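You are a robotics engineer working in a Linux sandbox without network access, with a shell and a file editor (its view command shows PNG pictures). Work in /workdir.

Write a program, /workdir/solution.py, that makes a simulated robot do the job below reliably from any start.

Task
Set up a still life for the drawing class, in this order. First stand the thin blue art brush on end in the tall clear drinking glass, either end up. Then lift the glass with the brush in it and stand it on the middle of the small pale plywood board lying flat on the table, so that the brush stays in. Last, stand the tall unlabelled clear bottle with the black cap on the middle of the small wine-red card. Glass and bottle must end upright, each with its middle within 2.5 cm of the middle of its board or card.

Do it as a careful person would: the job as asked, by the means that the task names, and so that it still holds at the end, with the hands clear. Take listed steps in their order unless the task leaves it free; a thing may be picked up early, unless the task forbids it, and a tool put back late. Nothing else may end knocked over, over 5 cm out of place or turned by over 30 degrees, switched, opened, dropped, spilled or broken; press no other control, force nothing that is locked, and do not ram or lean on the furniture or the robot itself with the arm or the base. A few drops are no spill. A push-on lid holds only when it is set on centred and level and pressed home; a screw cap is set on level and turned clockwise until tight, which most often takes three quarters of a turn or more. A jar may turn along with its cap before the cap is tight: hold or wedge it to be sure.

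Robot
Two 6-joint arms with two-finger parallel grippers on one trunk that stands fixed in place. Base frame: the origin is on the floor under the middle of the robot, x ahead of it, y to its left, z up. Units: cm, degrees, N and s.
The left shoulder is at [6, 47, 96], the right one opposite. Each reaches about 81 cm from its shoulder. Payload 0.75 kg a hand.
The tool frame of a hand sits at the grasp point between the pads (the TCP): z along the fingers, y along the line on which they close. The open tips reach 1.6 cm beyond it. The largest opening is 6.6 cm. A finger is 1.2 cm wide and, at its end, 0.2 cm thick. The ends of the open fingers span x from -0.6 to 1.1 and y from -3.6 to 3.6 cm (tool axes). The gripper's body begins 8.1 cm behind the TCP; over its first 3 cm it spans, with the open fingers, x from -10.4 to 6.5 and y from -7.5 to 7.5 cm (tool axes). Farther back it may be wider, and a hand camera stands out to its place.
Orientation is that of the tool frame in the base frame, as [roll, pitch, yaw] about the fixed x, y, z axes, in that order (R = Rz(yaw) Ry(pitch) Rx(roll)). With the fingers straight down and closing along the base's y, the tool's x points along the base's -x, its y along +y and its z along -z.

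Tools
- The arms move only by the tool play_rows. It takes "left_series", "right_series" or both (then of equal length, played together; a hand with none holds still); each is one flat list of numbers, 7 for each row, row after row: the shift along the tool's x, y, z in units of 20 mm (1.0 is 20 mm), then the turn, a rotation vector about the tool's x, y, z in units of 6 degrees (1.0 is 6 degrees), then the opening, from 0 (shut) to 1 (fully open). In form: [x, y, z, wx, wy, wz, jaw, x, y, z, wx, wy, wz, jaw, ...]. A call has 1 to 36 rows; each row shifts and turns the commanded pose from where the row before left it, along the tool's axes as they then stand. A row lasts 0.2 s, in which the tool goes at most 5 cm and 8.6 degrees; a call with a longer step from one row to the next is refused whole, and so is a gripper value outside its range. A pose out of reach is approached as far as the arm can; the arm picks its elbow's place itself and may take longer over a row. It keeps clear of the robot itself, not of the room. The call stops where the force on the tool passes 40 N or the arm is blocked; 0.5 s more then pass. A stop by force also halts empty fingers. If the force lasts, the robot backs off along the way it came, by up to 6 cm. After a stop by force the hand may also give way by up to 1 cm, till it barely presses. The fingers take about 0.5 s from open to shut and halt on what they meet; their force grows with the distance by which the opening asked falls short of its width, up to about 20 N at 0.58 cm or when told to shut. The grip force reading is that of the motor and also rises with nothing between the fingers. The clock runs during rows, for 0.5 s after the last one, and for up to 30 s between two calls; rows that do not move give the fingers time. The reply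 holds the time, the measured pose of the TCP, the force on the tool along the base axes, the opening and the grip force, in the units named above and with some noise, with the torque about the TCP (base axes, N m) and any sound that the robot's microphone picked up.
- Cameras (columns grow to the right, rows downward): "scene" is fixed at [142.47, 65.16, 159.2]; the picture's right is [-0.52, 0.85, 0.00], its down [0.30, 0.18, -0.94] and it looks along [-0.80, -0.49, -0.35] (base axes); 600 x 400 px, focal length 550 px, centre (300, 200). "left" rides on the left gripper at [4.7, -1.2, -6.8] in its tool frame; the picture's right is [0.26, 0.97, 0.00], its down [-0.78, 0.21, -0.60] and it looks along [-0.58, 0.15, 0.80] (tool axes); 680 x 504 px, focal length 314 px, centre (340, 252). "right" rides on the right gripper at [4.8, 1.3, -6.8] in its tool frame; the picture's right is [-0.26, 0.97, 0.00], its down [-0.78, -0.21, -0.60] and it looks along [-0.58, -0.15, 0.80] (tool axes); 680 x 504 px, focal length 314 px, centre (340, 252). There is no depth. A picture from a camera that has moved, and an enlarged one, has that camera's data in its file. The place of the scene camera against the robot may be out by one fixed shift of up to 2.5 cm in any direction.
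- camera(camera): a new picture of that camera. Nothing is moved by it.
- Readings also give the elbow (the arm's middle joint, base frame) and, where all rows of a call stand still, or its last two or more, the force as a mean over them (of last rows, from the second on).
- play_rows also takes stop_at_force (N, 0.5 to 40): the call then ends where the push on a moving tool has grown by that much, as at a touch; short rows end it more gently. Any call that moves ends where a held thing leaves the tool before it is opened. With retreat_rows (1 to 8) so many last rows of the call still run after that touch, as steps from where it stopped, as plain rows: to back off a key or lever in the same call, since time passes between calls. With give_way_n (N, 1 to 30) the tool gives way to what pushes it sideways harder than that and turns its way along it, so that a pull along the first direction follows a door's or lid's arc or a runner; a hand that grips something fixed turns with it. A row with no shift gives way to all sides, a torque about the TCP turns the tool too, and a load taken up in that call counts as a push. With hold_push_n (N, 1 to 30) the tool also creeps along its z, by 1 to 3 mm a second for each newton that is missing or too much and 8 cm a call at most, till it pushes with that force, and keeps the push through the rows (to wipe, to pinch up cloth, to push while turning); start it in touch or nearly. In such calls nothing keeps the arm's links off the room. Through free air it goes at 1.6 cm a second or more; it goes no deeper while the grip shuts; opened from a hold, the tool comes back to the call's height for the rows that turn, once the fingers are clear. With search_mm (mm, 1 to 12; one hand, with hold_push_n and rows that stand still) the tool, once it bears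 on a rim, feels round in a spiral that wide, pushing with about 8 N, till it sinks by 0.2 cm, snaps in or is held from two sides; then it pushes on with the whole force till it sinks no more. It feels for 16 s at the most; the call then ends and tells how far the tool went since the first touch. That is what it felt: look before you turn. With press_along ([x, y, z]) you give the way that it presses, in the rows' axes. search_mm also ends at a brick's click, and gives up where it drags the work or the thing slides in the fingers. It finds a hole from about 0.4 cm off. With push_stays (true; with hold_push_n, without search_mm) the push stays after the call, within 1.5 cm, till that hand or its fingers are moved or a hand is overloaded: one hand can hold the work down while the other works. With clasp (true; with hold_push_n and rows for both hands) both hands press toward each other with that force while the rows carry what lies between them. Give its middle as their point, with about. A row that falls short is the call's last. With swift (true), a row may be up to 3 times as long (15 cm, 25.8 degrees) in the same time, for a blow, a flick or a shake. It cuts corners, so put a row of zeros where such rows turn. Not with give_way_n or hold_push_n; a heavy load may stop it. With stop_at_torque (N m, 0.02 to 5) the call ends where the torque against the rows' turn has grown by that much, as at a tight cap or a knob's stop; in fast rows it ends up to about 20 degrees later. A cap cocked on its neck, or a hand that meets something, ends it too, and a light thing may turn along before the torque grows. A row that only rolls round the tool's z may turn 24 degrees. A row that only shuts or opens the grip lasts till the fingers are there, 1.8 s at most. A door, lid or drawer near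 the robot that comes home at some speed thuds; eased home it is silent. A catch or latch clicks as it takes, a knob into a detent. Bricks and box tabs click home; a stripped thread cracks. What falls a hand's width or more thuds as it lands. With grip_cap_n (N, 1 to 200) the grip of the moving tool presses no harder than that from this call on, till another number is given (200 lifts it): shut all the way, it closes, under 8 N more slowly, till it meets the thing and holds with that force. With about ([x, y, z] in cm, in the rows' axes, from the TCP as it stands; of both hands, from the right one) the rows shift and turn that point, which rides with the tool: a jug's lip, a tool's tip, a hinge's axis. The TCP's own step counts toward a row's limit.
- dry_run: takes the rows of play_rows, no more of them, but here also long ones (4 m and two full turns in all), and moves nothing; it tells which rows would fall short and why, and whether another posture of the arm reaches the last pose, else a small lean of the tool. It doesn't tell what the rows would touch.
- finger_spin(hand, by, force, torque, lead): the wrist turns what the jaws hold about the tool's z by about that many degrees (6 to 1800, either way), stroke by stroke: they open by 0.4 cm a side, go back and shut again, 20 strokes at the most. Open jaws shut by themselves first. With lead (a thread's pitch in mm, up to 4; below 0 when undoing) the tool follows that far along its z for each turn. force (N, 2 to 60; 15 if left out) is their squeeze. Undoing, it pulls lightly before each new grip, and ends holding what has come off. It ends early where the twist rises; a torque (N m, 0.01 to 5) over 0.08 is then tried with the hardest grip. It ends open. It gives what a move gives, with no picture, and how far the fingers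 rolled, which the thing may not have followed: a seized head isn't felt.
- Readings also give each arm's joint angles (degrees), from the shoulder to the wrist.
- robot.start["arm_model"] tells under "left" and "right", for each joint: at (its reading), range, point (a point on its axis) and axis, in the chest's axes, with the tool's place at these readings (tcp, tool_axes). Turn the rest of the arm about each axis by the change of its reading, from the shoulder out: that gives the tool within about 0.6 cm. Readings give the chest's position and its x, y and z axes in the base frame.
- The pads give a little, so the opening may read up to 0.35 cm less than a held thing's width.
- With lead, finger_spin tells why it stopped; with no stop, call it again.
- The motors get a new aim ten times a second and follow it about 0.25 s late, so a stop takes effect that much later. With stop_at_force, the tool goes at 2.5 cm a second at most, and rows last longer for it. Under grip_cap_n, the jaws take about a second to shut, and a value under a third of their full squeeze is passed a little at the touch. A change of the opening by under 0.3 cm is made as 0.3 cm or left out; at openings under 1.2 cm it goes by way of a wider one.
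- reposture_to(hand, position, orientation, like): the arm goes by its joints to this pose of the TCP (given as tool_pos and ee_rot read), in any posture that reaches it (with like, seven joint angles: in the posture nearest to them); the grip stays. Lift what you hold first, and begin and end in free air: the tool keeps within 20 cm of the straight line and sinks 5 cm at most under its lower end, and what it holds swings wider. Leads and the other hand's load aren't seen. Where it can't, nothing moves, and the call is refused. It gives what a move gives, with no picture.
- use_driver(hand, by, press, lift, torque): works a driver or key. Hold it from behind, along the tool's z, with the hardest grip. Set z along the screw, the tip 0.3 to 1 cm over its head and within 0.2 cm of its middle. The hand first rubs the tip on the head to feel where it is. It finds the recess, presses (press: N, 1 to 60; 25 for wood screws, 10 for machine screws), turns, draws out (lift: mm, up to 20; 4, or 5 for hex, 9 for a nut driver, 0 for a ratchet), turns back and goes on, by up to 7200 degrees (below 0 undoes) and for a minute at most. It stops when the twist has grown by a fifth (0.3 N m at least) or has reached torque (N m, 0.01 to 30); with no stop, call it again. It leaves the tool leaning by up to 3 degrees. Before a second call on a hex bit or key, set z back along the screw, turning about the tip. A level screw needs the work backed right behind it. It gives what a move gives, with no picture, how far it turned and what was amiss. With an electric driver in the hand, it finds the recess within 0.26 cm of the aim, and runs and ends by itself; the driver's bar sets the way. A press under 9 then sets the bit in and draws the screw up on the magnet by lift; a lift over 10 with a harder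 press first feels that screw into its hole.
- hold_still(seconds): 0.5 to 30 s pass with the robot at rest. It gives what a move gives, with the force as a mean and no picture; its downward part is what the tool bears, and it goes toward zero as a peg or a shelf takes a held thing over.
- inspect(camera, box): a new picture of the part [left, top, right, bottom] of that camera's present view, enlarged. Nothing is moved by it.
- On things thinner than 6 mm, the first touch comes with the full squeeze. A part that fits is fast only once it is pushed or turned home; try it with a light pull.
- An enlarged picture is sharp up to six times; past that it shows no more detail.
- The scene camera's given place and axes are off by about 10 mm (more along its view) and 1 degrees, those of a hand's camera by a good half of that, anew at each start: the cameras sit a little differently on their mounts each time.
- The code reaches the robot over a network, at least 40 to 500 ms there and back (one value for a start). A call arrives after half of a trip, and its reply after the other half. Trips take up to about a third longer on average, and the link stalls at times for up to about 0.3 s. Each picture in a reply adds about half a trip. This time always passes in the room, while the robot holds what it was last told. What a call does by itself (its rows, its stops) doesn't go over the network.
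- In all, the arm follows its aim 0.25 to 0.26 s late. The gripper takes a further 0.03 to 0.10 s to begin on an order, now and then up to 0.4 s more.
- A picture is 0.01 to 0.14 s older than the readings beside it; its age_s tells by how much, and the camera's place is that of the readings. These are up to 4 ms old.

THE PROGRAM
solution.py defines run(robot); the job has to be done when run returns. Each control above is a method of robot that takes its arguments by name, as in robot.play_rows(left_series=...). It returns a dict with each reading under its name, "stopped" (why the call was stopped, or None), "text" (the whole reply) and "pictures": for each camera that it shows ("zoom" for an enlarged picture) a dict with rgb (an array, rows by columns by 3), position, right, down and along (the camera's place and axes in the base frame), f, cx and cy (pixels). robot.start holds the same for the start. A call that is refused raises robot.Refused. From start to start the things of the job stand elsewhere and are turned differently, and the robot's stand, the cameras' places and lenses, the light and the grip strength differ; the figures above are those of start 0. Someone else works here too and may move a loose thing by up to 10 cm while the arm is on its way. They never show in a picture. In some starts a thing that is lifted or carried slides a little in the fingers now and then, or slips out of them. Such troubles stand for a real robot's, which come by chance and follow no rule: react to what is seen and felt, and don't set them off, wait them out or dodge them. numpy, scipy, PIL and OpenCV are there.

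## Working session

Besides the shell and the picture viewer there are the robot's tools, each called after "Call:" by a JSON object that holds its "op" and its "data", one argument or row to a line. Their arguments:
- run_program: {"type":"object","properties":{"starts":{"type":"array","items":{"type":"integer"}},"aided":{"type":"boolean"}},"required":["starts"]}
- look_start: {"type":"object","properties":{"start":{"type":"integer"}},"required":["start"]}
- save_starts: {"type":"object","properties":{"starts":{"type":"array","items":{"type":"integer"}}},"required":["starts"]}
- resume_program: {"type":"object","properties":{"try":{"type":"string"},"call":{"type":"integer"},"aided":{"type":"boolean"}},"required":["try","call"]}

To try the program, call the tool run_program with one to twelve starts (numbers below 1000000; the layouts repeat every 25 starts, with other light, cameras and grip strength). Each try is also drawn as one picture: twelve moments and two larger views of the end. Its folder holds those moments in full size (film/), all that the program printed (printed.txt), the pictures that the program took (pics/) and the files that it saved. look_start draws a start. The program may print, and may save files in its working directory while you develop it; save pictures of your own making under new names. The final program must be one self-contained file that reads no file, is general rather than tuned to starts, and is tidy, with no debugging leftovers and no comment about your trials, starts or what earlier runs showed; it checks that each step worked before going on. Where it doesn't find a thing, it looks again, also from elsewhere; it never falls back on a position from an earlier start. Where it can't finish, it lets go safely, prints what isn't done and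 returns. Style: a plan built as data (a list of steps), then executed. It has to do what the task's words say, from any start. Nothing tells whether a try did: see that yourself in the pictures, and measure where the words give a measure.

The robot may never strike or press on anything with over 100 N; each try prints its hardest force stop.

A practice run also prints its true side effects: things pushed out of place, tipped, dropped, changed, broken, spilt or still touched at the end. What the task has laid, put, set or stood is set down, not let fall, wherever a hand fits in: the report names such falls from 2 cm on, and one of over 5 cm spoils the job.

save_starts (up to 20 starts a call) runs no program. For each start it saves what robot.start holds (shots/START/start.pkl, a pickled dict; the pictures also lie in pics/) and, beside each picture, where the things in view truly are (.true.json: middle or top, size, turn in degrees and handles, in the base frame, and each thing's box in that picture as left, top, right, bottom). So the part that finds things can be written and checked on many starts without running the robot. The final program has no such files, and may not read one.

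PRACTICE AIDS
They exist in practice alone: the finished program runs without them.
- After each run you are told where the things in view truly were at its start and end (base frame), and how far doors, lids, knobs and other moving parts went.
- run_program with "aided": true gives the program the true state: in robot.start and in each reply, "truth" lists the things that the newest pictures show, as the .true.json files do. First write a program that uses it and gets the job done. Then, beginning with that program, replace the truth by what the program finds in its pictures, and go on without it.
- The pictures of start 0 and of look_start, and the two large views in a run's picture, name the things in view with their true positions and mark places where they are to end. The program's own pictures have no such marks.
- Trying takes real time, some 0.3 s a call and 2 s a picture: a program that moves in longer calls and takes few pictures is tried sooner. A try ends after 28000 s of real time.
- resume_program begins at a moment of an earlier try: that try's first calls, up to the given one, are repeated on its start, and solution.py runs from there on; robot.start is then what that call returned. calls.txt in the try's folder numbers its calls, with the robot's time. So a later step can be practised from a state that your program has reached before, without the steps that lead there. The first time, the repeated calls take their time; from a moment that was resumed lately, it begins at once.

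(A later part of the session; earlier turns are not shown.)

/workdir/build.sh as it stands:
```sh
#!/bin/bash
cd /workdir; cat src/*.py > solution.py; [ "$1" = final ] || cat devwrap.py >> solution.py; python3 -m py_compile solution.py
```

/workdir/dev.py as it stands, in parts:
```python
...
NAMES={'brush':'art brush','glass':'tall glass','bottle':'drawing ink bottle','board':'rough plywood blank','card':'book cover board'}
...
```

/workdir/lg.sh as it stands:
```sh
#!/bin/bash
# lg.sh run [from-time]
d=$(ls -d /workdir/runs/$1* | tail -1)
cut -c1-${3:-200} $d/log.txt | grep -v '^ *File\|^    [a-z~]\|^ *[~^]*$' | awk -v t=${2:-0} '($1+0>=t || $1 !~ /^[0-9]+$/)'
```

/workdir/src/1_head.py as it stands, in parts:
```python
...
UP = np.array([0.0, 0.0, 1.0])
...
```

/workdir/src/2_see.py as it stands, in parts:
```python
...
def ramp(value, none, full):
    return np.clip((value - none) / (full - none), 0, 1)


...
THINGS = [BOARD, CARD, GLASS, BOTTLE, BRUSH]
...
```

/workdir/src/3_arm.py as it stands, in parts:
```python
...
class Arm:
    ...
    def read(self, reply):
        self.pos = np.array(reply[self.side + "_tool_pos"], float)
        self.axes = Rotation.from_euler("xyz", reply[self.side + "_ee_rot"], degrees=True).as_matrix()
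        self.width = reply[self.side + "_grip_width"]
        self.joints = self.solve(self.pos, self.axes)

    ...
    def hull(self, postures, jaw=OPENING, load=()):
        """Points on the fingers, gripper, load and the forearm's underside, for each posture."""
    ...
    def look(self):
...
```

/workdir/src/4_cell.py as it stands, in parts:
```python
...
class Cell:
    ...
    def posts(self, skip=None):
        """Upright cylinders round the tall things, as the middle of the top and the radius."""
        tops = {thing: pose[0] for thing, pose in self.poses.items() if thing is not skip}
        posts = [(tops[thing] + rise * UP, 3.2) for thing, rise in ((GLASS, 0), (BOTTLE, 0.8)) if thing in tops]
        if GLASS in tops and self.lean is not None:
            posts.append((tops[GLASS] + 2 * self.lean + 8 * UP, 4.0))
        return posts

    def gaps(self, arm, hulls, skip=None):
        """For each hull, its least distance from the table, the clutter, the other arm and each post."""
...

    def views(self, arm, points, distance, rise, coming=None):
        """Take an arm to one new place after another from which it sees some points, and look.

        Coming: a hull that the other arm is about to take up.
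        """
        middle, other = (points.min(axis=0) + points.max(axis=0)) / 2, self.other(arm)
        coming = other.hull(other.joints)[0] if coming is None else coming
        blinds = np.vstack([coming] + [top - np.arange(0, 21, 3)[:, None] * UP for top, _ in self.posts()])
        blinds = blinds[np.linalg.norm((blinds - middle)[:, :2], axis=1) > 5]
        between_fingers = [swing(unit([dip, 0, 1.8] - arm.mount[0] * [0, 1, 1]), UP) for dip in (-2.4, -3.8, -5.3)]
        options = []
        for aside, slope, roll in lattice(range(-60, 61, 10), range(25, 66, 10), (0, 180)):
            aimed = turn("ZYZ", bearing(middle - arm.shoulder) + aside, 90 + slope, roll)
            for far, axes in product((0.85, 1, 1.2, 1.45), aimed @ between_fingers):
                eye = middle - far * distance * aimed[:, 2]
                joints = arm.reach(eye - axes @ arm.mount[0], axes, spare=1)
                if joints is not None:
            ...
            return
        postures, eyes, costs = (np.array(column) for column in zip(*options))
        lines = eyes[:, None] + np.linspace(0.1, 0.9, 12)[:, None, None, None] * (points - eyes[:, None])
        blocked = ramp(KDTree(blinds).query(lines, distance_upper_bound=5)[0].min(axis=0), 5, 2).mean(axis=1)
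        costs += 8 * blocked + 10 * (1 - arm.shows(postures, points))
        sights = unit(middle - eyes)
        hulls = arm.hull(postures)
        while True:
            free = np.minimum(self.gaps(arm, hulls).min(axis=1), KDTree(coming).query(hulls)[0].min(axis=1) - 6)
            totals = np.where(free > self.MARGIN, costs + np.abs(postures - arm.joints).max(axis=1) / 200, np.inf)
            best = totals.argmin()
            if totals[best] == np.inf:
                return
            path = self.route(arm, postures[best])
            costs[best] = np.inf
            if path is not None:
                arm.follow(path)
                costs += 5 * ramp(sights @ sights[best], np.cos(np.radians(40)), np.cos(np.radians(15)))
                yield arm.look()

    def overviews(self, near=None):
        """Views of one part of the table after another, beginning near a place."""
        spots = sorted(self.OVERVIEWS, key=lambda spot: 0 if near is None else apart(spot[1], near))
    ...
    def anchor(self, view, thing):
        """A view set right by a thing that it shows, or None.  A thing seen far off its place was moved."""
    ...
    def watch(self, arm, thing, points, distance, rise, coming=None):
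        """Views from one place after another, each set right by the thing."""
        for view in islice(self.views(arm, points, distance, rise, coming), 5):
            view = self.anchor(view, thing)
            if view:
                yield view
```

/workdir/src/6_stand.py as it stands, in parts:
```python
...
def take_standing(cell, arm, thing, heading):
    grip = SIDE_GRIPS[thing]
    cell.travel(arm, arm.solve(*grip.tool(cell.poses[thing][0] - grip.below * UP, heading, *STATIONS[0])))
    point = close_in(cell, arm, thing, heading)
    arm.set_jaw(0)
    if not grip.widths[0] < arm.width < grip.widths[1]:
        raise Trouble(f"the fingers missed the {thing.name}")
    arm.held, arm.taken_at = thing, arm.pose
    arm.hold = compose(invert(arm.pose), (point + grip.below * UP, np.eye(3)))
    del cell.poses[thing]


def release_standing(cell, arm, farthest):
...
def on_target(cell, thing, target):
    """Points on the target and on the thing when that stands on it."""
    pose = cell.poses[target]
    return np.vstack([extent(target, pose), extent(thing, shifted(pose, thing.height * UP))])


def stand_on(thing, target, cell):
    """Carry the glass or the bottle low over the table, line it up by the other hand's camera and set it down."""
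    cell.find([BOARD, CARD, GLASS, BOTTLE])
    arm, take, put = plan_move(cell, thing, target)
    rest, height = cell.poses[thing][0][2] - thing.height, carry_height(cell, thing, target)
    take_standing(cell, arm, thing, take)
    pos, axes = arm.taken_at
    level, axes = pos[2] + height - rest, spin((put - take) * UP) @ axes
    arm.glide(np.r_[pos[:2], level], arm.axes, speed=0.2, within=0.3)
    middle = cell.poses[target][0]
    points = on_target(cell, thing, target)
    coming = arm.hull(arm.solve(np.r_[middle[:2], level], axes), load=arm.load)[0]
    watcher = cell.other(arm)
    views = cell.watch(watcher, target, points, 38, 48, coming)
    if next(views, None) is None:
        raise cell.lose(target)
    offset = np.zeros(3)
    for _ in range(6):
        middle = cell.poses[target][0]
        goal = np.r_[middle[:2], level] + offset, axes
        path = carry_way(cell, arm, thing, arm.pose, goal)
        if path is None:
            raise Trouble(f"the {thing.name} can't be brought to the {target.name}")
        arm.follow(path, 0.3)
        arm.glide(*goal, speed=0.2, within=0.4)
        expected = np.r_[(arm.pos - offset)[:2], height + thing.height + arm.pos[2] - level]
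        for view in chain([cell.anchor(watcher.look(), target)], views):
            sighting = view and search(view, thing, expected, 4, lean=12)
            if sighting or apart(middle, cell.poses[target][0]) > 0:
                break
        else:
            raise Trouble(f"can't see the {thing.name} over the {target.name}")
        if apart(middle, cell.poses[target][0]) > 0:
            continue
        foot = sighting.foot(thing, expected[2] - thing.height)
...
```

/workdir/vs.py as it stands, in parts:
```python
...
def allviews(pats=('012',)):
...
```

```bash
cd /workdir && ls runs/016_start10; ./lg.sh 016_start10 150 170 | grep -v "touch" | head -90
```

```text
calls.txt
film
film.png
log.pkl
log.txt
pics
printed.txt
solution.py
  150     r to [ 25.29   2.02 117.57] off [-0.34  0.39 -0.54]  
  150   v17 board near 0.67 [46.5  13.53 93.33] lean [-1.8 -0.8] place [45.5 13.1 92.4]  true [46.3 12.  90.9]
  150   v17 board wide 0.67 [46.51 13.53 93.31] lean [-1.6 -1. ] place [45.6 13.  92.4] NO true [46.3 12.  90.9]
  155     l to [ 46.36  11.56 105.19] off [0.01 0.1  0.24]  w6.27
  157     l to [ 46.36  11.56 105.19] off [0.01 0.14 0.24]  w6.27
  157   v18 board near 0.70 [46.61 15.3  93.45] lean [-1.6 -0.9] place [45.7 14.8 92.5]  true [46.5 13.7 90.9]
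  157   v18 glass near 0.06 [ 45.27  11.18 109.12] lean [-0.2 -0.7] place [ 45.2  11.  108.9] NO true [47.2  7.5 98.5]
  170     r to [ 44.39  -9.27 118.86] off [ 0.26 -0.26  0.17]  
  170   v19 board near 0.57 [47.29 12.95 90.12] lean [-0.3  2.4] place [47.1 14.4 91.3] NO true [46.5 13.8 90.9]
  170   v19 board wide 0.57 [47.29 12.89 90.12] lean [-0.6  2.3] place [46.9 14.3 91.2] NO true [46.5 13.8 90.9]
  173     r to [ 44.35 -10.18 118.16] off [-0.01  0.12 -0.18]  
  173   v20 board near 0.61 [47.44 12.93 90.27] lean [0.2 2.2] place [47.5 14.2 91.4]  true [46.5 13.8 90.9]
  173   v20 board wide 0.61 [47.44 12.91 90.27] lean [0.2 2.2] place [47.5 14.2 91.4] NO true [46.5 13.8 90.9]
  173   v20 glass near 0.34 [ 47.59  16.97 109.41] lean [-2.3 -0.4] place [ 46.9  16.8 109. ] NO true [47.1  7.5 98.4]
  182     r to [ 24.87  -3.78 111.32] off [-0.11 -0.08 -0.34]  
  182   v21 board near 0.66 [47.14 15.48 93.64] lean [-2.9 -0.3] place [46.  15.4 92.1]  true [46.5 13.8 90.9]
  182   v21 board wide 0.66 [47.09 15.52 93.67] lean [-2.9 -0.5] place [46.  15.3 92. ] NO true [46.5 13.8 90.9]
  182   v21 glass near 0.05 [ 44.38   6.55 110.8 ] lean [ 2.2 -7.9] place [ 44.5   6.  109.2] NO true [47.1  7.5 98.4]
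  189     r to [ 53.45 -14.73 109.41] off [ 0.35 -0.39  0.62]  
  189   v22 board near 0.63 [46.32 13.79 88.88] lean [-0.8  3.8] place [46.  15.4 91.4]  true [46.5 13.8 90.9]
  189   v22 board wide 0.58 [46.26 13.99 88.93] lean [-0.8  3.5] place [45.9 15.5 91.3] NO true [46.5 13.8 90.9]
  189   v22 glass near 0.33 [ 44.69  18.07 108.71] lean [-0.7  0.6] place [ 44.6  18.1 109.3] NO true [47.1  7.5 98.4]
  189 TROUBLE can't see the glass over the board
  193     r to [ 54.29 -19.08 110.13] off [ 0.25 -0.07 -0.63]  
  195     r to [ 55.27 -24.82 111.33] off [ 0.11 -0.04 -0.  ]  
  199     r to [ 55.38 -24.86 123.33] off [-0.3  -0.14  0.57]  
  200 left jaw 0 -> 6.27 [ 46.34  11.71 105.35]
  204     l to [ 42.78  -4.6  105.35] off [-0.15  0.1   0.06]  w6.27
  210 left jaw 6.6 -> 6.6 [ 42.56  -4.61 104.93]
  211     l to [ 42.98  -1.64 105.23] off [ 0.14  0.02 -0.03]  
  214     l to [ 43.76   3.81 109.43] off [-0.06 -0.03  0.09]  
  216     l to [ 44.25   7.64 110.43] off [-0.04 -0.06  0.07]  
  218     l to [ 44.95  12.8  113.36] off [-0.06  0.06  0.15]  
  222     l to [ 44.89  12.86 125.51] off [-0.19  0.17  0.38]  
  222 CHECK stand the brush in the glass
  224     r to [ 48.15 -21.57 117.07] off [ 0.06  0.24 -0.28]  
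  224   v23 glass near 0.77 [ 43.02  -5.85 103.68] lean [-1.5  2.4] place [ 42.5  -5.  104.7]  true [42.6 -5.1 97.5]
  230     r to [ 28.43 -12.79 118.5 ] off [-0.26 -0.    0.25]  
  230   v24 glass near 0.57 [ 43.3   -4.61 106.09] lean [-2.1 -0.3] place [ 42.6  -4.7 105.3]  true [42.6 -5.1 97.5]
  230   v24 glass wide 0.57 [ 43.31  -4.61 106.09] lean [-2.  -0.3] place [ 42.6  -4.7 105.3] NO true [42.6 -5.1 97.5]
  230   v[24, 23] brush 0.81 ends [[39.8, -0.8, 113.0], [43.7, -5.5, 91.4]] true [ 41.7  -3.6 102.3]
  230   -> True
  230 CHECK stand the glass on the board
  230   -> False
  230 DO stand the glass on the board
  236     r to [ 30.01 -47.06 115.8 ] off [-0.34  0.11  0.32]  
  236 move glass left 1 -6
  248     l to [ 28.46  -4.94 110.5 ] off [-0.49 -0.16 -0.04]  
  248   v25 glass near 0.67 [ 42.1   -4.94 105.2 ] lean [-0.1 -1.8] place [ 42.1  -5.3 105.2]  true [42.6 -5.1 97.5]
  252     l to [ 33.59  -5.29 106.19] off [ 0.39  0.17 -0.57]  
  252   v26 glass near 0.71 [ 42.23  -5.14 105.1 ] lean [ 0.5 -1.9] place [ 42.3  -5.3 105.2]  true [42.6 -5.1 97.5]
  254     l to [ 38.04  -5.29 103.43] off [ 0.13 -0.01  0.05]  
  254   v27 glass near 0.75 [ 42.21  -5.19 105.15] lean [ 0.7 -2. ] place [ 42.3  -5.3 105.3]  true [42.6 -5.1 97.5]
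  257     l to [ 42.    -5.15 101.67] off [ 0.06 -0.03 -0.03]  
  259 left jaw 0 -> 6.18 [ 42.09  -5.32 101.67]
  261     l to [ 42.09  -5.32 105.27] off [ 0.05 -0.13 -1.25]  w6.2
  262     l to [ 42.09  -5.32 105.27] off [ 0.07 -0.04 -0.81]  w6.2
  264     l to [ 42.09  -5.32 105.27] off [ 0.08 -0.01 -0.43]  w6.2
  265     l to [ 42.09  -5.32 105.27] off [ 0.08 -0.01 -0.21]  w6.2
  270     r to [ 54.76 -19.37 117.62] off [ 0.2   0.08 -0.46]  
  270   v28 board near 0.70 [47.7  13.38 89.47] lean [-1.2  2.5] place [47.  14.8 91.3]  true [46.5 13.8 90.9]
  276     l to [ 46.36  11.56 105.27] off [-0.38  0.16  0.62]  w6.2
  277     l to [ 46.36  11.56 105.27] off [-0.15  0.03  0.83]  w6.18
  279     l to [ 46.36  11.56 105.27] off [0.05 0.02 0.8 ]  w6.18
  280     l to [ 46.36  11.56 105.27] off [0.06 0.06 0.8 ]  w6.18
  282     l to [ 46.36  11.56 105.27] off [ 0.05 -0.    0.78]  w6.18
  282   v29 board near 0.75 [47.85 16.29 89.25] lean [-0.9  2.8] place [47.3 17.9 91.4]  true [46.6 16.4 90.9]
  282   v29 glass near 0.52 [ 47.23  10.82 107.69] lean [-2.9  1.4] place [ 46.4  11.2 109. ]  true [46.6 11.3 99.4]
  285     l to [ 47.31  17.92 105.27] off [-0.32 -0.48  0.74]  w6.18
  286     l to [ 47.31  17.92 105.27] off [-0.25 -0.46  0.72]  w6.18
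  288     l to [ 47.31  17.92 105.27] off [-0.03  0.07  0.69]  w6.2
  289     l to [ 47.31  17.92 105.27] off [-0.02  0.1   0.64]  w6.2
  290     l to [ 47.31  17.92 105.27] off [0.04 0.02 0.39]  w6.14
  290   v30 board near 0.75 [47.87 16.12 89.35] lean [-1.2  2.7] place [47.1 17.7 91.4]  true [46.6 16.4 90.9]
  290   v30 glass near 0.43 [ 48.46  14.84 108.5 ] lean [-1.1  0.4] place [ 48.1  14.9 108.9] NO true [47.2 17.6 99.5]
  298     r to [ 31.67  -9.85 112.41] off [-0.13 -0.09 -0.51]  
  298   v31 board near 0.72 [47.32 17.19 92.53] lean [-3.3  0.6] place [46.1 17.4 91.8]  true [46.6 16.4 90.9]
  298   v31 glass near 0.19 [ 47.74  19.27 111.14] lean [-1.2 -2.4] place [ 47.6  19.1 109.2] NO true [47.2 17.7 99.4]
  305     r to [ 51.72  -8.64 118.86] off [ 0.21 -0.25  0.15]  
  305   v32 board near 0.73 [47.86 16.31 89.83] lean [-1.2  2.3] place [47.1 17.7 91.2]  true [46.6 16.4 90.9]
  305   v32 glass near 0.46 [ 48.05  17.73 107.88] lean [-0.6  1.9] place [ 47.9  18.3 109. ] NO true [47.2 17.7 99.4]
  312     r to [ 14.18   2.62 114.53] off [-0.29  0.01 -0.43]  
  312   v33 board near 0.72 [47.51 18.64 94.34] lean [-2.4 -1.1] place [46.5 18.2 92.3]  true [46.6 16.4 90.9]
  312   v33 glass near 0.19 [ 43.74  22.52 107.39] lean [ 3.2 -1.3] place [ 44.2  22.3 109. ] NO true [47.2 17.8 99.4]
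  320     r to [ 33.96  -0.37 122.23] off [ 0.01  0.05 -0.39]  
  320   v34 board near 0.63 [47.03 17.4  92.64] lean [-1.4 -0.4] place [46.1 17.1 92.1]  true [46.6 16.4 90.9]
  320   v34 board wide 0.63 [46.95 17.35 92.78] lean [-1.4 -0.5] place [46.  17.  92.2] NO true [46.6 16.4 90.9]
  320   v34 glass near 0.47 [ 47.19  19.3  107.44] lean [-0.9  3.4] place [ 46.9  20.5 108.6] NO true [47.2 17.8 99.4]
  320 TROUBLE can't see the glass over the board
  324 left jaw 0 -> 6.05 [ 47.4   17.99 105.53]
```

```bash
cd /workdir && ./lg.sh 016_start10 95 170 | head -48; OMP_NUM_THREADS=1 python3 sv.py 016_start10 17 18 20 29 30 32 -c 3 -z 0.8
```

```text
   96     r to [ 43.03  -4.41 123.09] off [ 0.18 -0.04 -0.32]  w0.51
   97     r to [ 43.03  -4.41 123.09] off [-0.06  0.09 -0.4 ]  w0.51
   98     r to [ 43.03  -4.41 123.09] off [-0.11  0.16  0.05]  w0.51
  102     r to [ 42.88  -5.4  107.39] off [ 0.21 -0.29  0.47] touch w0.51
  104 right jaw 2.6 -> 2.62 [ 43.13  -5.7  107.82]
  107     r to [ 41.63 -13.3  111.39] off [ 0.22 -0.24  0.22]  
  108 right jaw 6.6 -> 6.6 [ 41.83 -13.58 111.56]
  108 CHECK stand the brush in the glass
  110     r to [ 38.72 -21.92 117.77] off [-0.13 -0.05  0.47]  
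  110   v12 glass near 0.58 [ 42.38  -6.21 103.73] lean [-2.1  2.6] place [ 41.6  -5.3 104.6]  true [42.6 -5.2 97.5]
  110   v12 glass wide 0.58 [ 42.38  -6.21 103.74] lean [-2.1  2.6] place [ 41.6  -5.3 104.6] NO true [42.6 -5.2 97.5]
  119     r to [ 26.94 -10.84 118.5 ] off [-0.12  0.15 -0.01]  
  119   v13 glass near 0.62 [ 43.26  -4.58 106.29] lean [-2.3 -0.2] place [ 42.5  -4.6 105.4]  true [42.6 -5.2 97.5]
  119   v[13, 12] brush 0.82 ends [[38.3, -2.8, 112.9], [43.2, -6.2, 91.2]] true [ 41.1  -4.4 102.3]
  119   -> True
  119 DO stand the glass on the board
  123     r to [ 30.01 -47.06 115.8 ] off [-0.2   0.05  0.23]  
  123 move glass left -97 -76
  126     l to [ 43.98   8.56 110.5 ] off [-0.1   0.11 -0.27]  
  126   v14 glass near 0.74 [ 42.7   -4.73 105.07] lean [-3.6  0.3] place [ 42.1  -4.7 105.2]  true [42.6 -5.2 97.5]
  129     l to [ 43.46   3.73 106.09] off [-0.02  0.03 -0.09]  
  129   v15 glass near 0.75 [ 42.57  -4.65 105.14] lean [-3.  -0.3] place [ 42.3  -4.7 105.3]  true [42.6 -5.2 97.5]
  132     l to [ 43.15  -0.49 103.5 ] off [-0.05  0.08 -0.21]  
  132   v16 glass near 0.70 [ 42.5   -4.69 105.1 ] lean [-3.  -0.4] place [ 42.3  -4.7 105.3]  true [42.6 -5.2 97.5]
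  135     l to [ 42.7   -4.5  101.64] off [ 0.13 -0.06 -0.07]  
  136 left jaw 0 -> 6.25 [ 42.78  -4.6  101.59]
  139     l to [ 42.78  -4.6  105.19] off [-0.03 -0.1  -1.89]  w6.25
  140     l to [ 42.78  -4.6  105.19] off [ 0.05 -0.05  0.17]  w6.31
  150     r to [ 25.29   2.02 117.57] off [-0.34  0.39 -0.54]  
  150   v17 board near 0.67 [46.5  13.53 93.33] lean [-1.8 -0.8] place [45.5 13.1 92.4]  true [46.3 12.  90.9]
  150   v17 board wide 0.67 [46.51 13.53 93.31] lean [-1.6 -1. ] place [45.6 13.  92.4] NO true [46.3 12.  90.9]
  155     l to [ 46.36  11.56 105.19] off [0.01 0.1  0.24]  w6.27
  157     l to [ 46.36  11.56 105.19] off [0.01 0.14 0.24]  w6.27
  157   v18 board near 0.70 [46.61 15.3  93.45] lean [-1.6 -0.9] place [45.7 14.8 92.5]  true [46.5 13.7 90.9]
  157   v18 glass near 0.06 [ 45.27  11.18 109.12] lean [-0.2 -0.7] place [ 45.2  11.  108.9] NO true [47.2  7.5 98.5]
  170     r to [ 44.39  -9.27 118.86] off [ 0.26 -0.26  0.17]  
  170   v19 board near 0.57 [47.29 12.95 90.12] lean [-0.3  2.4] place [47.1 14.4 91.3] NO true [46.5 13.8 90.9]
  170   v19 board wide 0.57 [47.29 12.89 90.12] lean [-0.6  2.3] place [46.9 14.3 91.2] NO true [46.5 13.8 90.9]
  173     r to [ 44.35 -10.18 118.16] off [-0.01  0.12 -0.18]  
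  173   v20 board near 0.61 [47.44 12.93 90.27] lean [0.2 2.2] place [47.5 14.2 91.4]  true [46.5 13.8 90.9]
  173   v20 board wide 0.61 [47.44 12.91 90.27] lean [0.2 2.2] place [47.5 14.2 91.4] NO true [46.5 13.8 90.9]
  173   v20 glass near 0.34 [ 47.59  16.97 109.41] lean [-2.3 -0.4] place [ 46.9  16.8 109. ] NO true [47.1  7.5 98.4]
  182     r to [ 24.87  -3.78 111.32] off [-0.11 -0.08 -0.34]  
  182   v21 board near 0.66 [47.14 15.48 93.64] lean [-2.9 -0.3] place [46.  15.4 92.1]  true [46.5 13.8 90.9]
  182   v21 board wide 0.66 [47.09 15.52 93.67] lean [-2.9 -0.5] place [46.  15.3 92. ] NO true [46.5 13.8 90.9]
  182   v21 glass near 0.05 [ 44.38   6.55 110.8 ] lean [ 2.2 -7.9] place [ 44.5   6.  109.2] NO true [47.1  7.5 98.4]
  189     r to [ 53.45 -14.73 109.41] off [ 0.35 -0.39  0.62]  
  189   v22 board near 0.63 [46.32 13.79 88.88] lean [-0.8  3.8] place [46.  15.4 91.4]  true [46.5 13.8 90.9]
```

View /workdir/v/a.png

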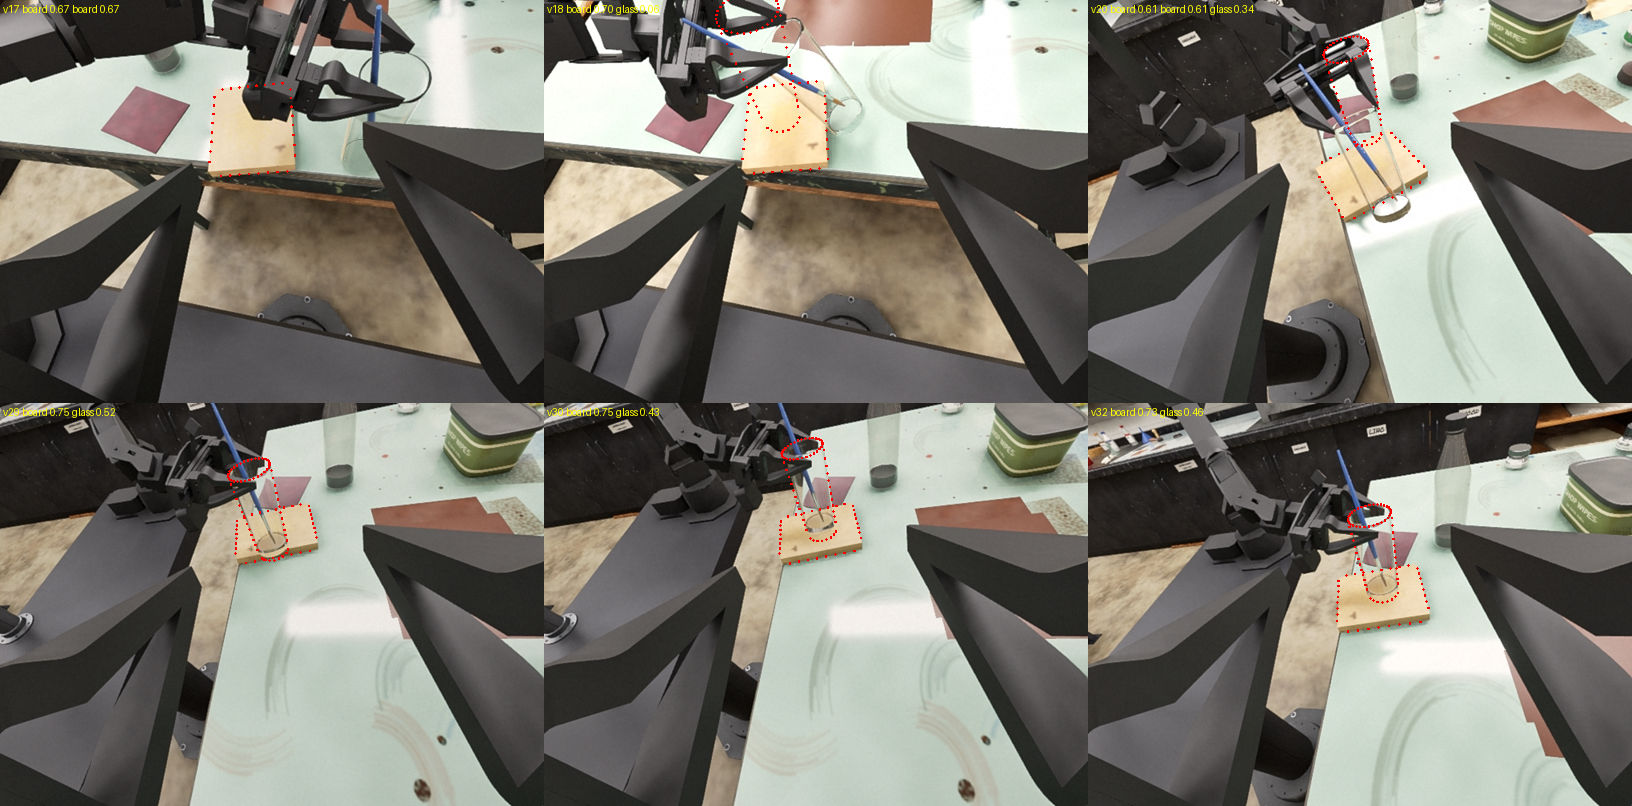

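```bash
cd /workdir && export OMP_NUM_THREADS=1 && cat > q3.py <<'EOF'
from vs import *
last=None
for r in allviews(sys.argv[1].split(',')):
    if not r['state']: continue
    for side,a in r['state'][1].items():
        if a[1] in('glass','bottle'):
            th=THINGS[a[1]]; t=[x for x in r['T'] if x['name']==NAMES[a[1]]]
            if not t: continue
            t=t[0]; key=(r['run'],a[1],tuple(a[3][0]))
            if key!=last: print(); print(r['run'],a[1],side[0],end=': '); n=0
            last=key; n+=1
            if n<5: print(f"v{r['k']} read {a[0][0][2]-a[3][0][2]:.1f} true {t['foot_top_z'][0]-90:.1f} w{a[4]} |",end=' ')
EOF
python3 q3.py 011,012,016
```

```text
012_start1 glass r: v26 read 3.6 true 3.5 w6.09 | v27 read 3.4 true 3.1 w6.09 | v28 read 3.6 true 3.3 w6.09 | 
012_start2 glass r: v28 read 3.5 true 3.5 w5.96 | v29 read 3.4 true 3.4 w5.96 | v30 read 3.5 true 3.7 w5.96 | v31 read 3.4 true 3.5 w5.96 | 
012_start2 glass r: v39 read 1.5 true 3.3 w6.1 | v40 read 1.7 true 3.5 w6.1 | 
012_start3 glass r: v16 read 3.5 true 3.6 w6.08 | v17 read 3.3 true 3.4 w5.96 | v18 read 3.4 true 3.4 w5.96 | v19 read 3.8 true 3.7 w5.96 | 
012_start3 bottle l: v27 read 2.2 true 2.1 w2.94 | v28 read 2.4 true 2.3 w2.94 | v29 read 2.4 true 2.3 w2.94 | v30 read 2.4 true 2.3 w2.94 | 
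012_start4 glass r: v25 read 3.2 true 3.1 w6.12 | v26 read 3.8 true 3.7 w6.12 | v27 read 3.7 true 3.6 w6.12 | 
012_start4 bottle l: v34 read 2.0 true 1.6 w2.79 | v35 read 2.2 true 1.7 w2.76 | v36 read 2.0 true 1.5 w2.76 | v37 read 2.0 true 1.5 w2.76 | 
012_start5 glass r: v40 read 3.3 true 3.2 w6.14 | v41 read 3.9 true 3.4 w6.14 | v42 read 3.6 true 3.0 w6.14 | 
012_start5 bottle l: v49 read 2.0 true 2.0 w3.12 | v50 read 2.2 true 1.5 w2.77 | v51 read 1.9 true 1.3 w2.77 | 
012_start6 glass r: v36 read 3.7 true 3.6 w6.03 | v37 read 3.4 true 3.0 w6.03 | v38 read 3.5 true 3.1 w6.03 | 
012_start6 bottle l: v45 read 2.0 true 1.9 w2.93 | v46 read 2.4 true 2.3 w2.93 | v47 read 2.2 true 2.1 w2.91 | v48 read 2.0 true 2.1 w2.91 | 
016_start1 glass r: v26 read 3.5 true 3.4 w6.19 | v27 read 3.5 true 2.9 w6.15 | v28 read 3.8 true 3.2 w6.15 | 
016_start1 bottle l: v35 read 2.0 true 1.9 w2.79 | v36 read 2.3 true 1.9 w2.58 | v37 read 2.3 true 1.9 w2.58 | v38 read 2.3 true 1.9 w2.58 | 
016_start10 glass l: v17 read 3.8 true 0.0 w6.31 | v18 read 3.8 true 0.3 w6.27 | v19 read 3.8 true 0.3 w6.27 | v20 read 3.8 true 0.3 w6.27 | 
016_start10 glass l: v28 read 3.4 true 1.0 w6.2 | v29 read 4.4 true 1.7 w6.18 | v30 read 4.0 true 1.7 w6.14 | v31 read 4.0 true 1.7 w6.14 | 
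016_start10 glass l: v41 read 3.6 true 3.6 w6.23 | v42 read 3.6 true 3.6 w6.23 | v43 read 3.6 true 3.6 w6.23 | v44 read 3.6 true 3.6 w6.23 | 
016_start10 glass l: v52 read 3.3 true 3.3 w6.16 | v53 read 3.3 true 3.3 w6.16 | v54 read 3.3 true 3.3 w6.16 | v55 read 3.3 true 3.3 w6.16 | 
016_start10 glass l: v63 read 3.5 true 3.5 w6.23 | v64 read 3.5 true 3.5 w6.23 | v65 read 3.5 true 3.5 w6.23 | v66 read 3.5 true 3.5 w6.23 | 
016_start2 glass r: v17 read 3.5 true 3.5 w6.15 | v18 read 3.3 true 3.4 w6.15 | 
016_start2 bottle l: v25 read 2.1 true 2.1 w2.79 | v26 read 2.1 true 2.2 w2.79 | 
016_start7 glass r: v29 read 3.6 true 3.6 w6.16 | v30 read 3.5 true 3.7 w6.16 | 
016_start7 bottle l: v37 read 1.7 true 1.8 w2.94 | v38 read 2.3 true 2.0 w2.94 | v39 read 1.8 true 1.5 w2.94 | 
016_start8 glass r: v18 read 3.4 true 3.4 w6.21 | v19 read 3.7 true 3.6 w6.21 | v20 read 3.6 true 3.5 w6.21 | 
016_start8 bottle l: v27 read 2.0 true 2.0 w3.02 | v28 read 2.4 true 2.2 w3.02 | 
016_start9 glass r: v17 read 3.5 true 3.6 w6.19 | v18 read 3.6 true 3.4 w6.19 | v19 read 3.4 true 3.1 w6.19 | 
016_start9 glass r: v26 read 1.8 true 3.5 w6.08 | v27 read 2.0 true 3.8 w6.08 | v28 read 1.6 true 3.4 w6.06 | 
016_start9 bottle l: v35 read 2.3 true 2.3 w2.79 | v36 read 1.9 true 1.9 w2.79 | v37 read 1.8 true 1.9 w2.79 | 
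```

```bash
cd /workdir && ./lg.sh 016_start10 400 170 | grep -v "touch\| [rl] to" | head -40; OMP_NUM_THREADS=1 python3 sv.py 016_start10 42 43 44 45 46 53 54 55 -c 8 -a -z 0.7
```

```text
  413   v41 board near 0.58 [46.86 18.25 89.95] lean [1.6 1.7] place [47.9 19.4 91.3] NO true [46.6 16.4 90.9]
  413   v41 board wide 0.58 [46.87 18.28 89.92] lean [1.6 1.7] place [48.  19.4 91.2] NO true [46.6 16.4 90.9]
  430   v42 board near 0.43 [47.81 14.5  90.09] lean [-0.  2.] place [47.8 15.9 91.6] NO true [46.6 16.4 90.9]
  430   v42 board wide 0.42 [47.82 14.57 90.1 ] lean [0.1 2. ] place [47.9 16.  91.6] NO true [46.6 16.4 90.9]
  446   v43 board near 0.55 [46.87 17.93 90.49] lean [1.3 0.9] place [47.8 18.6 91.4] NO true [46.6 16.4 90.9]
  446   v43 board wide 0.56 [46.91 18.03 90.4 ] lean [1.2 1.1] place [47.7 18.8 91.4] NO true [46.6 16.4 90.9]
  462   v44 board near 0.43 [47.96 14.95 89.9 ] lean [-0.1  2.2] place [47.9 16.5 91.6] NO true [46.6 16.4 90.9]
  462   v44 board wide 0.40 [47.93 14.36 90.32] lean [0.  1.8] place [47.9 15.6 91.6] NO true [46.6 16.4 90.9]
  471   v45 board near 0.62 [47.56 18.36 94.42] lean [-2.4 -1.5] place [46.5 17.7 92.4]  true [46.6 16.4 90.9]
  471   v45 board wide 0.62 [47.58 18.35 94.42] lean [-2.6 -1.5] place [46.5 17.7 92.3] NO true [46.6 16.4 90.9]
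  480   v46 board near 0.67 [47.38 18.29 94.53] lean [-2.5 -1.1] place [46.3 17.8 92.6]  true [46.6 16.4 90.9]
  480   v46 board wide 0.67 [47.39 18.29 94.53] lean [-2.4 -1.1] place [46.4 17.8 92.6] NO true [46.6 16.4 90.9]
  480   v46 glass near 0.32 [ 51.55  20.25 108.07] lean [0.1 1.6] place [ 51.6  20.5 108.5] NO true [ 47.6  17.3 101.3]
  480 TROUBLE can't see the glass over the board
  484 left jaw 0 -> 6.23 [ 47.26  17.84 105.18]
  507 left jaw 6.6 -> 6.6 [ 42.12  -4.39 101.62]
  519 CHECK stand the brush in the glass
  522   v47 glass near 0.67 [ 42.08  -2.51 106.96] lean [-2.7 -0.1] place [ 41.4  -2.5 105.8]  true [41.9 -3.5 97.5]
  525   v48 glass near 0.60 [ 42.45  -3.4  106.43] lean [-2.1 -0.7] place [ 41.9  -3.6 105.5]  true [41.9 -3.5 97.5]
  525   v[48, 47] brush 0.71 ends [[37.5, -1.3, 112.3], [44.6, -5.8, 91.4]] true [ 40.9  -2.5 102. ]
  525   -> True
  525 CHECK stand the glass on the board
  525   -> False
  525 DO stand the glass on the board
  530 move glass left -97 -70
  532   v49 glass near 0.76 [ 42.1   -2.78 105.2 ] lean [-2.6 -0.2] place [ 41.6  -2.8 105.4]  true [41.9 -3.5 97.5]
  535   v50 glass near 0.77 [ 41.91  -2.92 105.12] lean [-2.7 -0.3] place [ 41.6  -3.  105.3]  true [41.9 -3.5 97.5]
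  538   v51 glass near 0.69 [ 41.84  -3.05 105.08] lean [-2.8 -0.4] place [ 41.7  -3.1 105.2]  true [41.9 -3.5 97.5]
  542 left jaw 0 -> 6.16 [ 42.1   -2.95 101.62]
  558   v52 board near 0.52 [46.87 17.82 93.02] lean [-1.7 -0.6] place [45.8 17.4 92.1] NO true [46.6 16.4 90.9]
  558   v52 board wide 0.52 [46.87 17.82 93.02] lean [-1.6 -0.6] place [45.8 17.4 92.1] NO true [46.6 16.4 90.9]
  575   v53 board near 0.39 [47.69 13.83 91.06] lean [0.1 0.9] place [47.7 14.4 91.7] NO true [46.6 16.4 90.9]
  575   v53 board wide 0.39 [74.14  7.56 92.4 ] lean [-0.2 -0.7] place [74.   7.1 91.9] NO true [46.6 16.4 90.9]
  591   v54 board near 0.58 [47.11 17.9  93.23] lean [-1.9 -0.8] place [45.9 17.4 92.1] NO true [46.6 16.4 90.9]
  591   v54 board wide 0.58 [47.11 17.9  93.23] lean [-2.  -0.8] place [45.8 17.3 92.1] NO true [46.6 16.4 90.9]
  607   v55 board near 0.40 [47.85 14.19 90.8 ] lean [-0.4  1. ] place [47.6 14.9 91.6] NO true [46.6 16.4 90.9]
  607   v55 board wide 0.39 [47.52 14.79 91.62] lean [-0.1  0.1] place [47.5 14.9 91.7] NO true [46.6 16.4 90.9]
  616   v56 board near 0.67 [47.4  18.27 94.49] lean [-2.6 -1. ] place [46.3 17.8 92.4]  true [46.6 16.4 90.9]
  616   v56 board wide 0.67 [47.41 18.28 94.49] lean [-2.7 -1. ] place [46.3 17.9 92.4] NO true [46.6 16.4 90.9]
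  624   v57 board near 0.67 [47.39 18.29 94.45] lean [-2.3 -1.1] place [46.4 17.9 92.6]  true [46.6 16.4 90.9]
```

View /workdir/v/a.png

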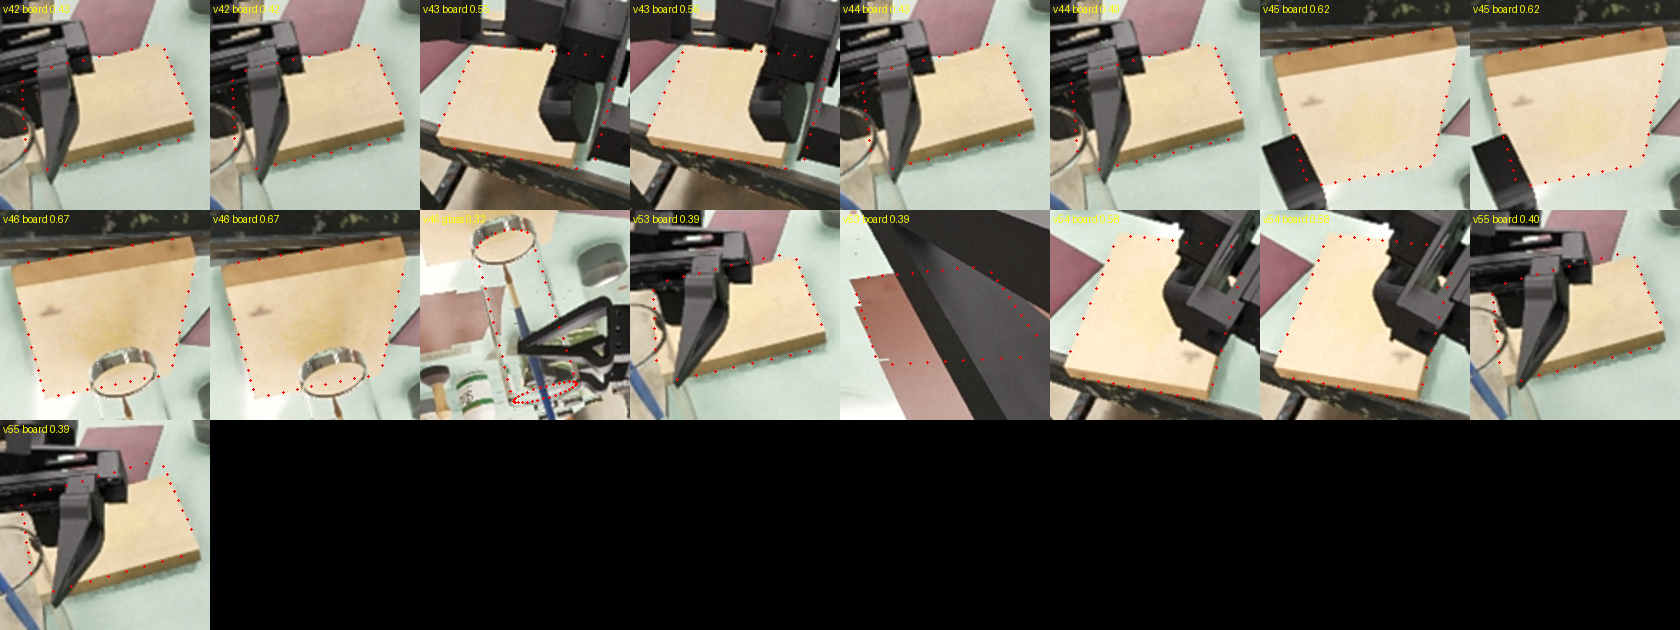

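```bash
cd /workdir && cat > ed.py <<'EOF'
def edit(path, *pairs):
    s=open(path).read()
    for a,b in pairs:
        if isinstance(a,tuple):
            i=s.index(a[0]); j=s.index(a[1],i) if a[1] else len(s); s=s[:i]+b+s[j:]
        else:
            assert s.count(a)==1,(path,a,s.count(a)); s=s.replace(a,b)
    open(path,'w').write(s)
EOF
python3 - <<'EOF'
from ed import edit
edit('src/6_stand.py',
("    del cell.poses[thing]\n","    del cell.poses[thing]\n    arm.look()\n"),
(("    middle = cell.poses[target][0]\n    points = on_target","    offset = np.zeros(3)"),'''    arm.look()
    watcher = cell.other(arm)
    views = cell.watch(watcher, target, on_target(cell, thing, target), 36, 48)
'''),
("    for _ in range(6):\n        middle","    for turn_ in range(6):\n        middle"),
("        expected = np.r_","        arm.look()\n        expected = np.r_"),
("chain([cell.anchor(watcher.look(), target)], views)","chain([cell.anchor(watcher.look(), target)] if turn_ else [], views)"))
edit('src/4_cell.py',
(("    def views(self","        blinds = blinds["),'''    def views(self, arm, points, distance, rise):
        """Take an arm to one new place after another from which it sees some points, and look."""
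        middle, other = (points.min(axis=0) + points.max(axis=0)) / 2, self.other(arm)
        blinds = np.vstack([*other.hull(other.joints), *(top - np.arange(0, 21, 3)[:, None] * UP for top, _ in self.posts())])
'''),
("""            free = np.minimum(self.gaps(arm, hulls).min(axis=1), KDTree(coming).query(hulls)[0].min(axis=1) - 6)
""","""            free = self.gaps(arm, hulls).min(axis=1)
"""),
("costs += 5 * ramp(sights","costs += 7 * ramp(sights"),
("distance, rise, coming=None):","distance, rise):"),("distance, rise, coming), 5","distance, rise), 5"))
EOF
./build.sh; ./lg.sh 016_start9 150 150 | grep -v "touch\| [rl] to" | head -32;  ./lg.sh 016_start2 130 150 | grep -v "touch" | head -40
```

```text
  152 right jaw 0 -> 6.17 [ 46.18 -21.35 100.45]
  161   v17 board near 0.94 [50.85 -8.43 91.82] lean [-0.8 -0.1] place [50.4 -8.5 91.8]  true [50.4 -8.6 90.9]
  167   v18 board near 0.87 [50.85 -8.42 91.83] lean [-0.8 -0.2] place [50.4 -8.5 91.9]  true [50.4 -8.6 90.9]
  167   v18 glass near 0.70 [ 50.51  -8.68 108.94] lean [-0.2 -0.1] place [ 50.4  -8.7 109. ]  true [ 51.3  -9.2 101. ]
  171   v19 board near 0.88 [50.84 -8.37 91.89] lean [-0.7 -0.3] place [50.4 -8.5 92. ]  true [50.4 -8.6 90.9]
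  171   v19 glass near 0.72 [ 49.87  -8.73 108.26] lean [0.7 0. ] place [ 50.1  -8.7 108.3]  true [ 50.4  -9.  100.7]
  184 right jaw 6.6 -> 6.59 [ 49.04  -8.24 102.38]
  188 CHECK stand the brush in the glass
  190   v20 glass near 0.81 [ 47.72 -10.37 105.22] lean [2.4 2.1] place [ 48.4  -9.8 106.4]  true [ 49.8 -10.2  99.3]
  197   v21 glass near 0.62 [ 50.42 -10.97 107.73] lean [-1.7 -0.4] place [ 49.9 -11.1 107. ]  true [ 49.8 -10.2  99.3]
  197   v[21, 20] brush 0.55 ends [[49.8, -9.4, 93.1], [46.9, -4.1, 114.7]] true [ 49.2  -8.7 104.1]
  197   -> True
  197 CHECK stand the glass on the board
  200   v22 board near 0.88 [51.84 -9.26 93.  ] lean [-1.9  0.2] place [50.9 -9.2 92.2]  true [50.4 -8.6 90.9]
  200   v22 glass near 0.68 [ 47.79 -10.15 107.47] lean [-1.6  0.1] place [ 47.4 -10.1 106.8]  true [ 49.8 -10.2  99.3]
  200   -> False
  200 DO stand the glass on the board
  206 move glass right 69 69
  212   v23 glass near 0.76 [ 48.28 -10.14 105.16] lean [2.3 3. ] place [ 48.8  -9.5 106.4]  true [ 49.8 -10.2  99.3]
  215   v24 glass near 0.74 [ 48.67  -8.92 105.02] lean [0.6 0.1] place [ 48.8  -8.9 105.1]  true [ 49.8 -10.2  99.3]
  218   v25 glass near 0.77 [ 48.57  -9.   105.59] lean [-0.   0.8] place [ 48.6  -8.9 105.7]  true [ 49.8 -10.2  99.3]
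  223 right jaw 0 -> 6.08 [ 48.45  -9.06 102.12]
  234   v26 board near 0.85 [50.78 -8.39 91.88] lean [-0.8 -0.1] place [50.4 -8.4 91.9]  true [50.4 -8.6 90.9]
  237   v27 board near 0.87 [50.78 -8.4  91.87] lean [-0.8 -0.1] place [50.3 -8.4 91.8]  true [50.4 -8.6 90.9]
  237   v27 glass near 0.63 [ 50.48  -9.25 109.1 ] lean [-1.5 -0.7] place [ 50.1  -9.4 109.3]  true [ 51.4  -9.5 101.4]
  240   v28 board near 0.87 [50.8  -8.43 91.81] lean [-0.8 -0.2] place [50.3 -8.6 91.9]  true [50.4 -8.6 90.9]
  240   v28 glass near 0.64 [ 49.55  -8.44 108.73] lean [-1.  0.] place [ 49.3  -8.4 108.6]  true [ 50.4  -8.9 100.9]
  254 right jaw 6.6 -> 6.59 [ 49.07  -8.18 102.11]
  258 CHECK stand the brush in the glass
  260   v29 glass near 0.77 [ 48.63  -9.18 105.09] lean [2.5 2.5] place [ 49.3  -8.5 106.5]  true [50.6 -9.1 99.3]
  267   v30 glass near 0.67 [ 51.47  -9.9  107.63] lean [-1.7 -0.5] place [ 50.9 -10.1 106.9]  true [50.6 -9.1 99.3]
  267   v[30, 29] brush 0.63 ends [[49.9, -9.5, 93.1], [47.3, -4.0, 114.8]] true [ 50.2  -7.5 104.1]
  133     l to [ 29.98  47.05 115.74] off [-0.43 -0.1   0.38]  
  133 move glass right -7 11
  140     r to [ 29.44 -30.88 110.5 ] off [-0.07  0.05 -0.4 ]  
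  140   v14 glass near 0.71 [ 43.2  -32.05 105.5 ] lean [-0.3  0.2] place [ 43.1 -32.  105.4]  true [ 43.6 -31.9  97.5]
  143     r to [ 34.74 -31.03 106.42] off [ 0.18 -0.1  -0.16]  
  143   v15 glass near 0.75 [ 43.29 -31.9  105.41] lean [-0.   0.9] place [ 43.3 -31.8 105.4]  true [ 43.6 -31.9  97.5]
  145     r to [ 39.13 -31.29 103.68] off [0.07 0.06 0.02]  
  145   v16 glass near 0.76 [ 43.44 -31.81 105.29] lean [0.1 1. ] place [ 43.5 -31.7 105.3]  true [ 43.6 -31.9  97.5]
  148     r to [ 43.26 -31.73 101.78] off [0.1  0.05 0.17]  
  150 right jaw 0 -> 6.15 [ 43.42 -31.68 101.91]
  152     r to [ 43.42 -31.68 105.51] off [-0.09 -0.17 -0.6 ]  w6.15
  153     r to [ 43.42 -31.68 105.51] off [-0.    0.03 -0.15]  w6.15
  158     l to [ 51.67  17.57 119.01] off [ 0.39 -0.01 -0.55]  
  158   v17 board near 0.83 [47.23 -3.31 90.33] lean [ 0.4 -1.9] place [47.4 -4.4 91.1]  true [48.1 -3.9 90.9]
  165     r to [ 47.94  -3.82 105.51] off [-0.19  0.3  -0.34]  w6.15
  167     r to [ 47.94  -3.82 105.51] off [ 0.03  0.05 -0.74]  w6.15
  168     r to [ 47.94  -3.82 105.51] off [ 0.16 -0.05 -0.51]  w6.15
  169     r to [ 47.94  -3.82 105.51] off [-0.16  0.24 -0.27]  w6.15
  169   v18 board near 0.78 [47.21 -3.27 90.4 ] lean [-0.3 -1.8] place [47.  -4.3 91.2]  true [48.1 -3.9 90.9]
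  169   v18 glass near 0.62 [ 48.52  -2.68 109.01] lean [0.9 0.7] place [ 48.8  -2.5 108.6]  true [ 48.   -3.5 101. ]
  182 right jaw 6.6 -> 6.59 [ 47.57  -3.66 103.67]
  184     r to [ 44.62  -4.19 103.97] off [-0.18  0.05  0.54]  
  186     r to [ 39.2   -5.15 108.17] off [-0.01 -0.19  0.41]  
  186 CHECK stand the brush in the glass
  188     r to [ 28.06  -9.21 115.56] off [-0.03 -0.22  0.28]  
  188   v19 glass near 0.66 [ 45.65  -4.1  107.54] lean [-0.7  0.6] place [ 45.5  -4.  107.3]  true [46.5 -3.5 99.3]
  195     r to [ 40.15 -21.2  117.23] off [-0.04 -0.06  0.71]  
  195   v20 glass near 0.73 [ 46.25  -3.95 106.74] lean [-0.7  0.6] place [ 46.1  -3.8 106.9]  true [46.5 -3.5 99.3]
  195   v[20, 19] brush 0.72 ends [[47.8, -5.3, 93.0], [45.1, -0.1, 114.7]] true [ 45.4  -2.3 104.1]
  195   -> True
  195 CHECK stand the glass on the board
  197     r to [ 41.44 -19.   117.67] off [ 0.02 -0.13  0.18]  
  197   v21 board near 0.81 [47.98 -3.97 91.44] lean [0.  0.9] place [48.  -3.5 91.8]  true [48.1 -3.9 90.9]
  197   v21 glass near 0.80 [ 46.12  -4.22 107.32] lean [-0.7 -0.2] place [ 45.9  -4.3 107.2]  true [46.5 -3.5 99.3]
  197   -> True
  197 DO stand the bottle on the card
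  202     r to [ 30.02 -46.97 115.76] off [-0.11 -0.1   0.19]  
  202 move bottle left -6 -14
  214     l to [ 57.26  14.79 118.9 ] off [-0.06 -0.06 -0.44]  
  214   v22 bottle near 0.76 [ 71.72  11.94 112.64] lean [-0.9  0.1] place [ 71.5  12.  112.3]  true [ 71.4  13.3 101.4]
```

Call:
{"op": "run_program", "data": {
  "starts": [10],
  "aided": true
}}

```text
start 10: the program ran to its end; ended at 297 s after 136 calls; force stops 0; side effects: none; picture: runs/017_start10/film.png
truly, at the start (base frame, cm): art brush middle [50.1, -19.0, 90.5], turned 32.0 degrees; tall glass middle [42.6, -5.2, 97.5], turned -11.0 degrees; rough plywood blank middle [46.3, 12.0, 90.9], turned 11.0 degrees; drawing ink bottle middle [60.7, 32.8, 101.4], turned -63.0 degrees; book cover board middle [47.2, 32.3, 90.1], turned -16.0 degrees; lid middle [60.7, 32.8, 112.3], turned -63.0 degrees
truly, at the end (base frame, cm): art brush middle [46.8, 14.5, 104.3], turned -87.0 degrees; tall glass middle [46.4, 12.7, 99.3], turned -10.0 degrees; rough plywood blank middle [46.3, 12.0, 90.9], turned 11.0 degrees; drawing ink bottle middle [46.7, 31.8, 101.7], turned -67.0 degrees; book cover board middle [47.2, 32.3, 90.1], turned -16.0 degrees; lid middle [46.7, 31.8, 112.6], turned -67.0 degrees
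truly, parts that move: lino brayer roller turns from 0 (shut) to 360 (open) degrees: -4 at the start, -4 to -4 on the way, -4 at the end; soap spray bottle trigger turns from 0 (shut) to 20 (open) degrees: -0 at the start, -0 to -0 on the way, -0 at the end
Done.
```

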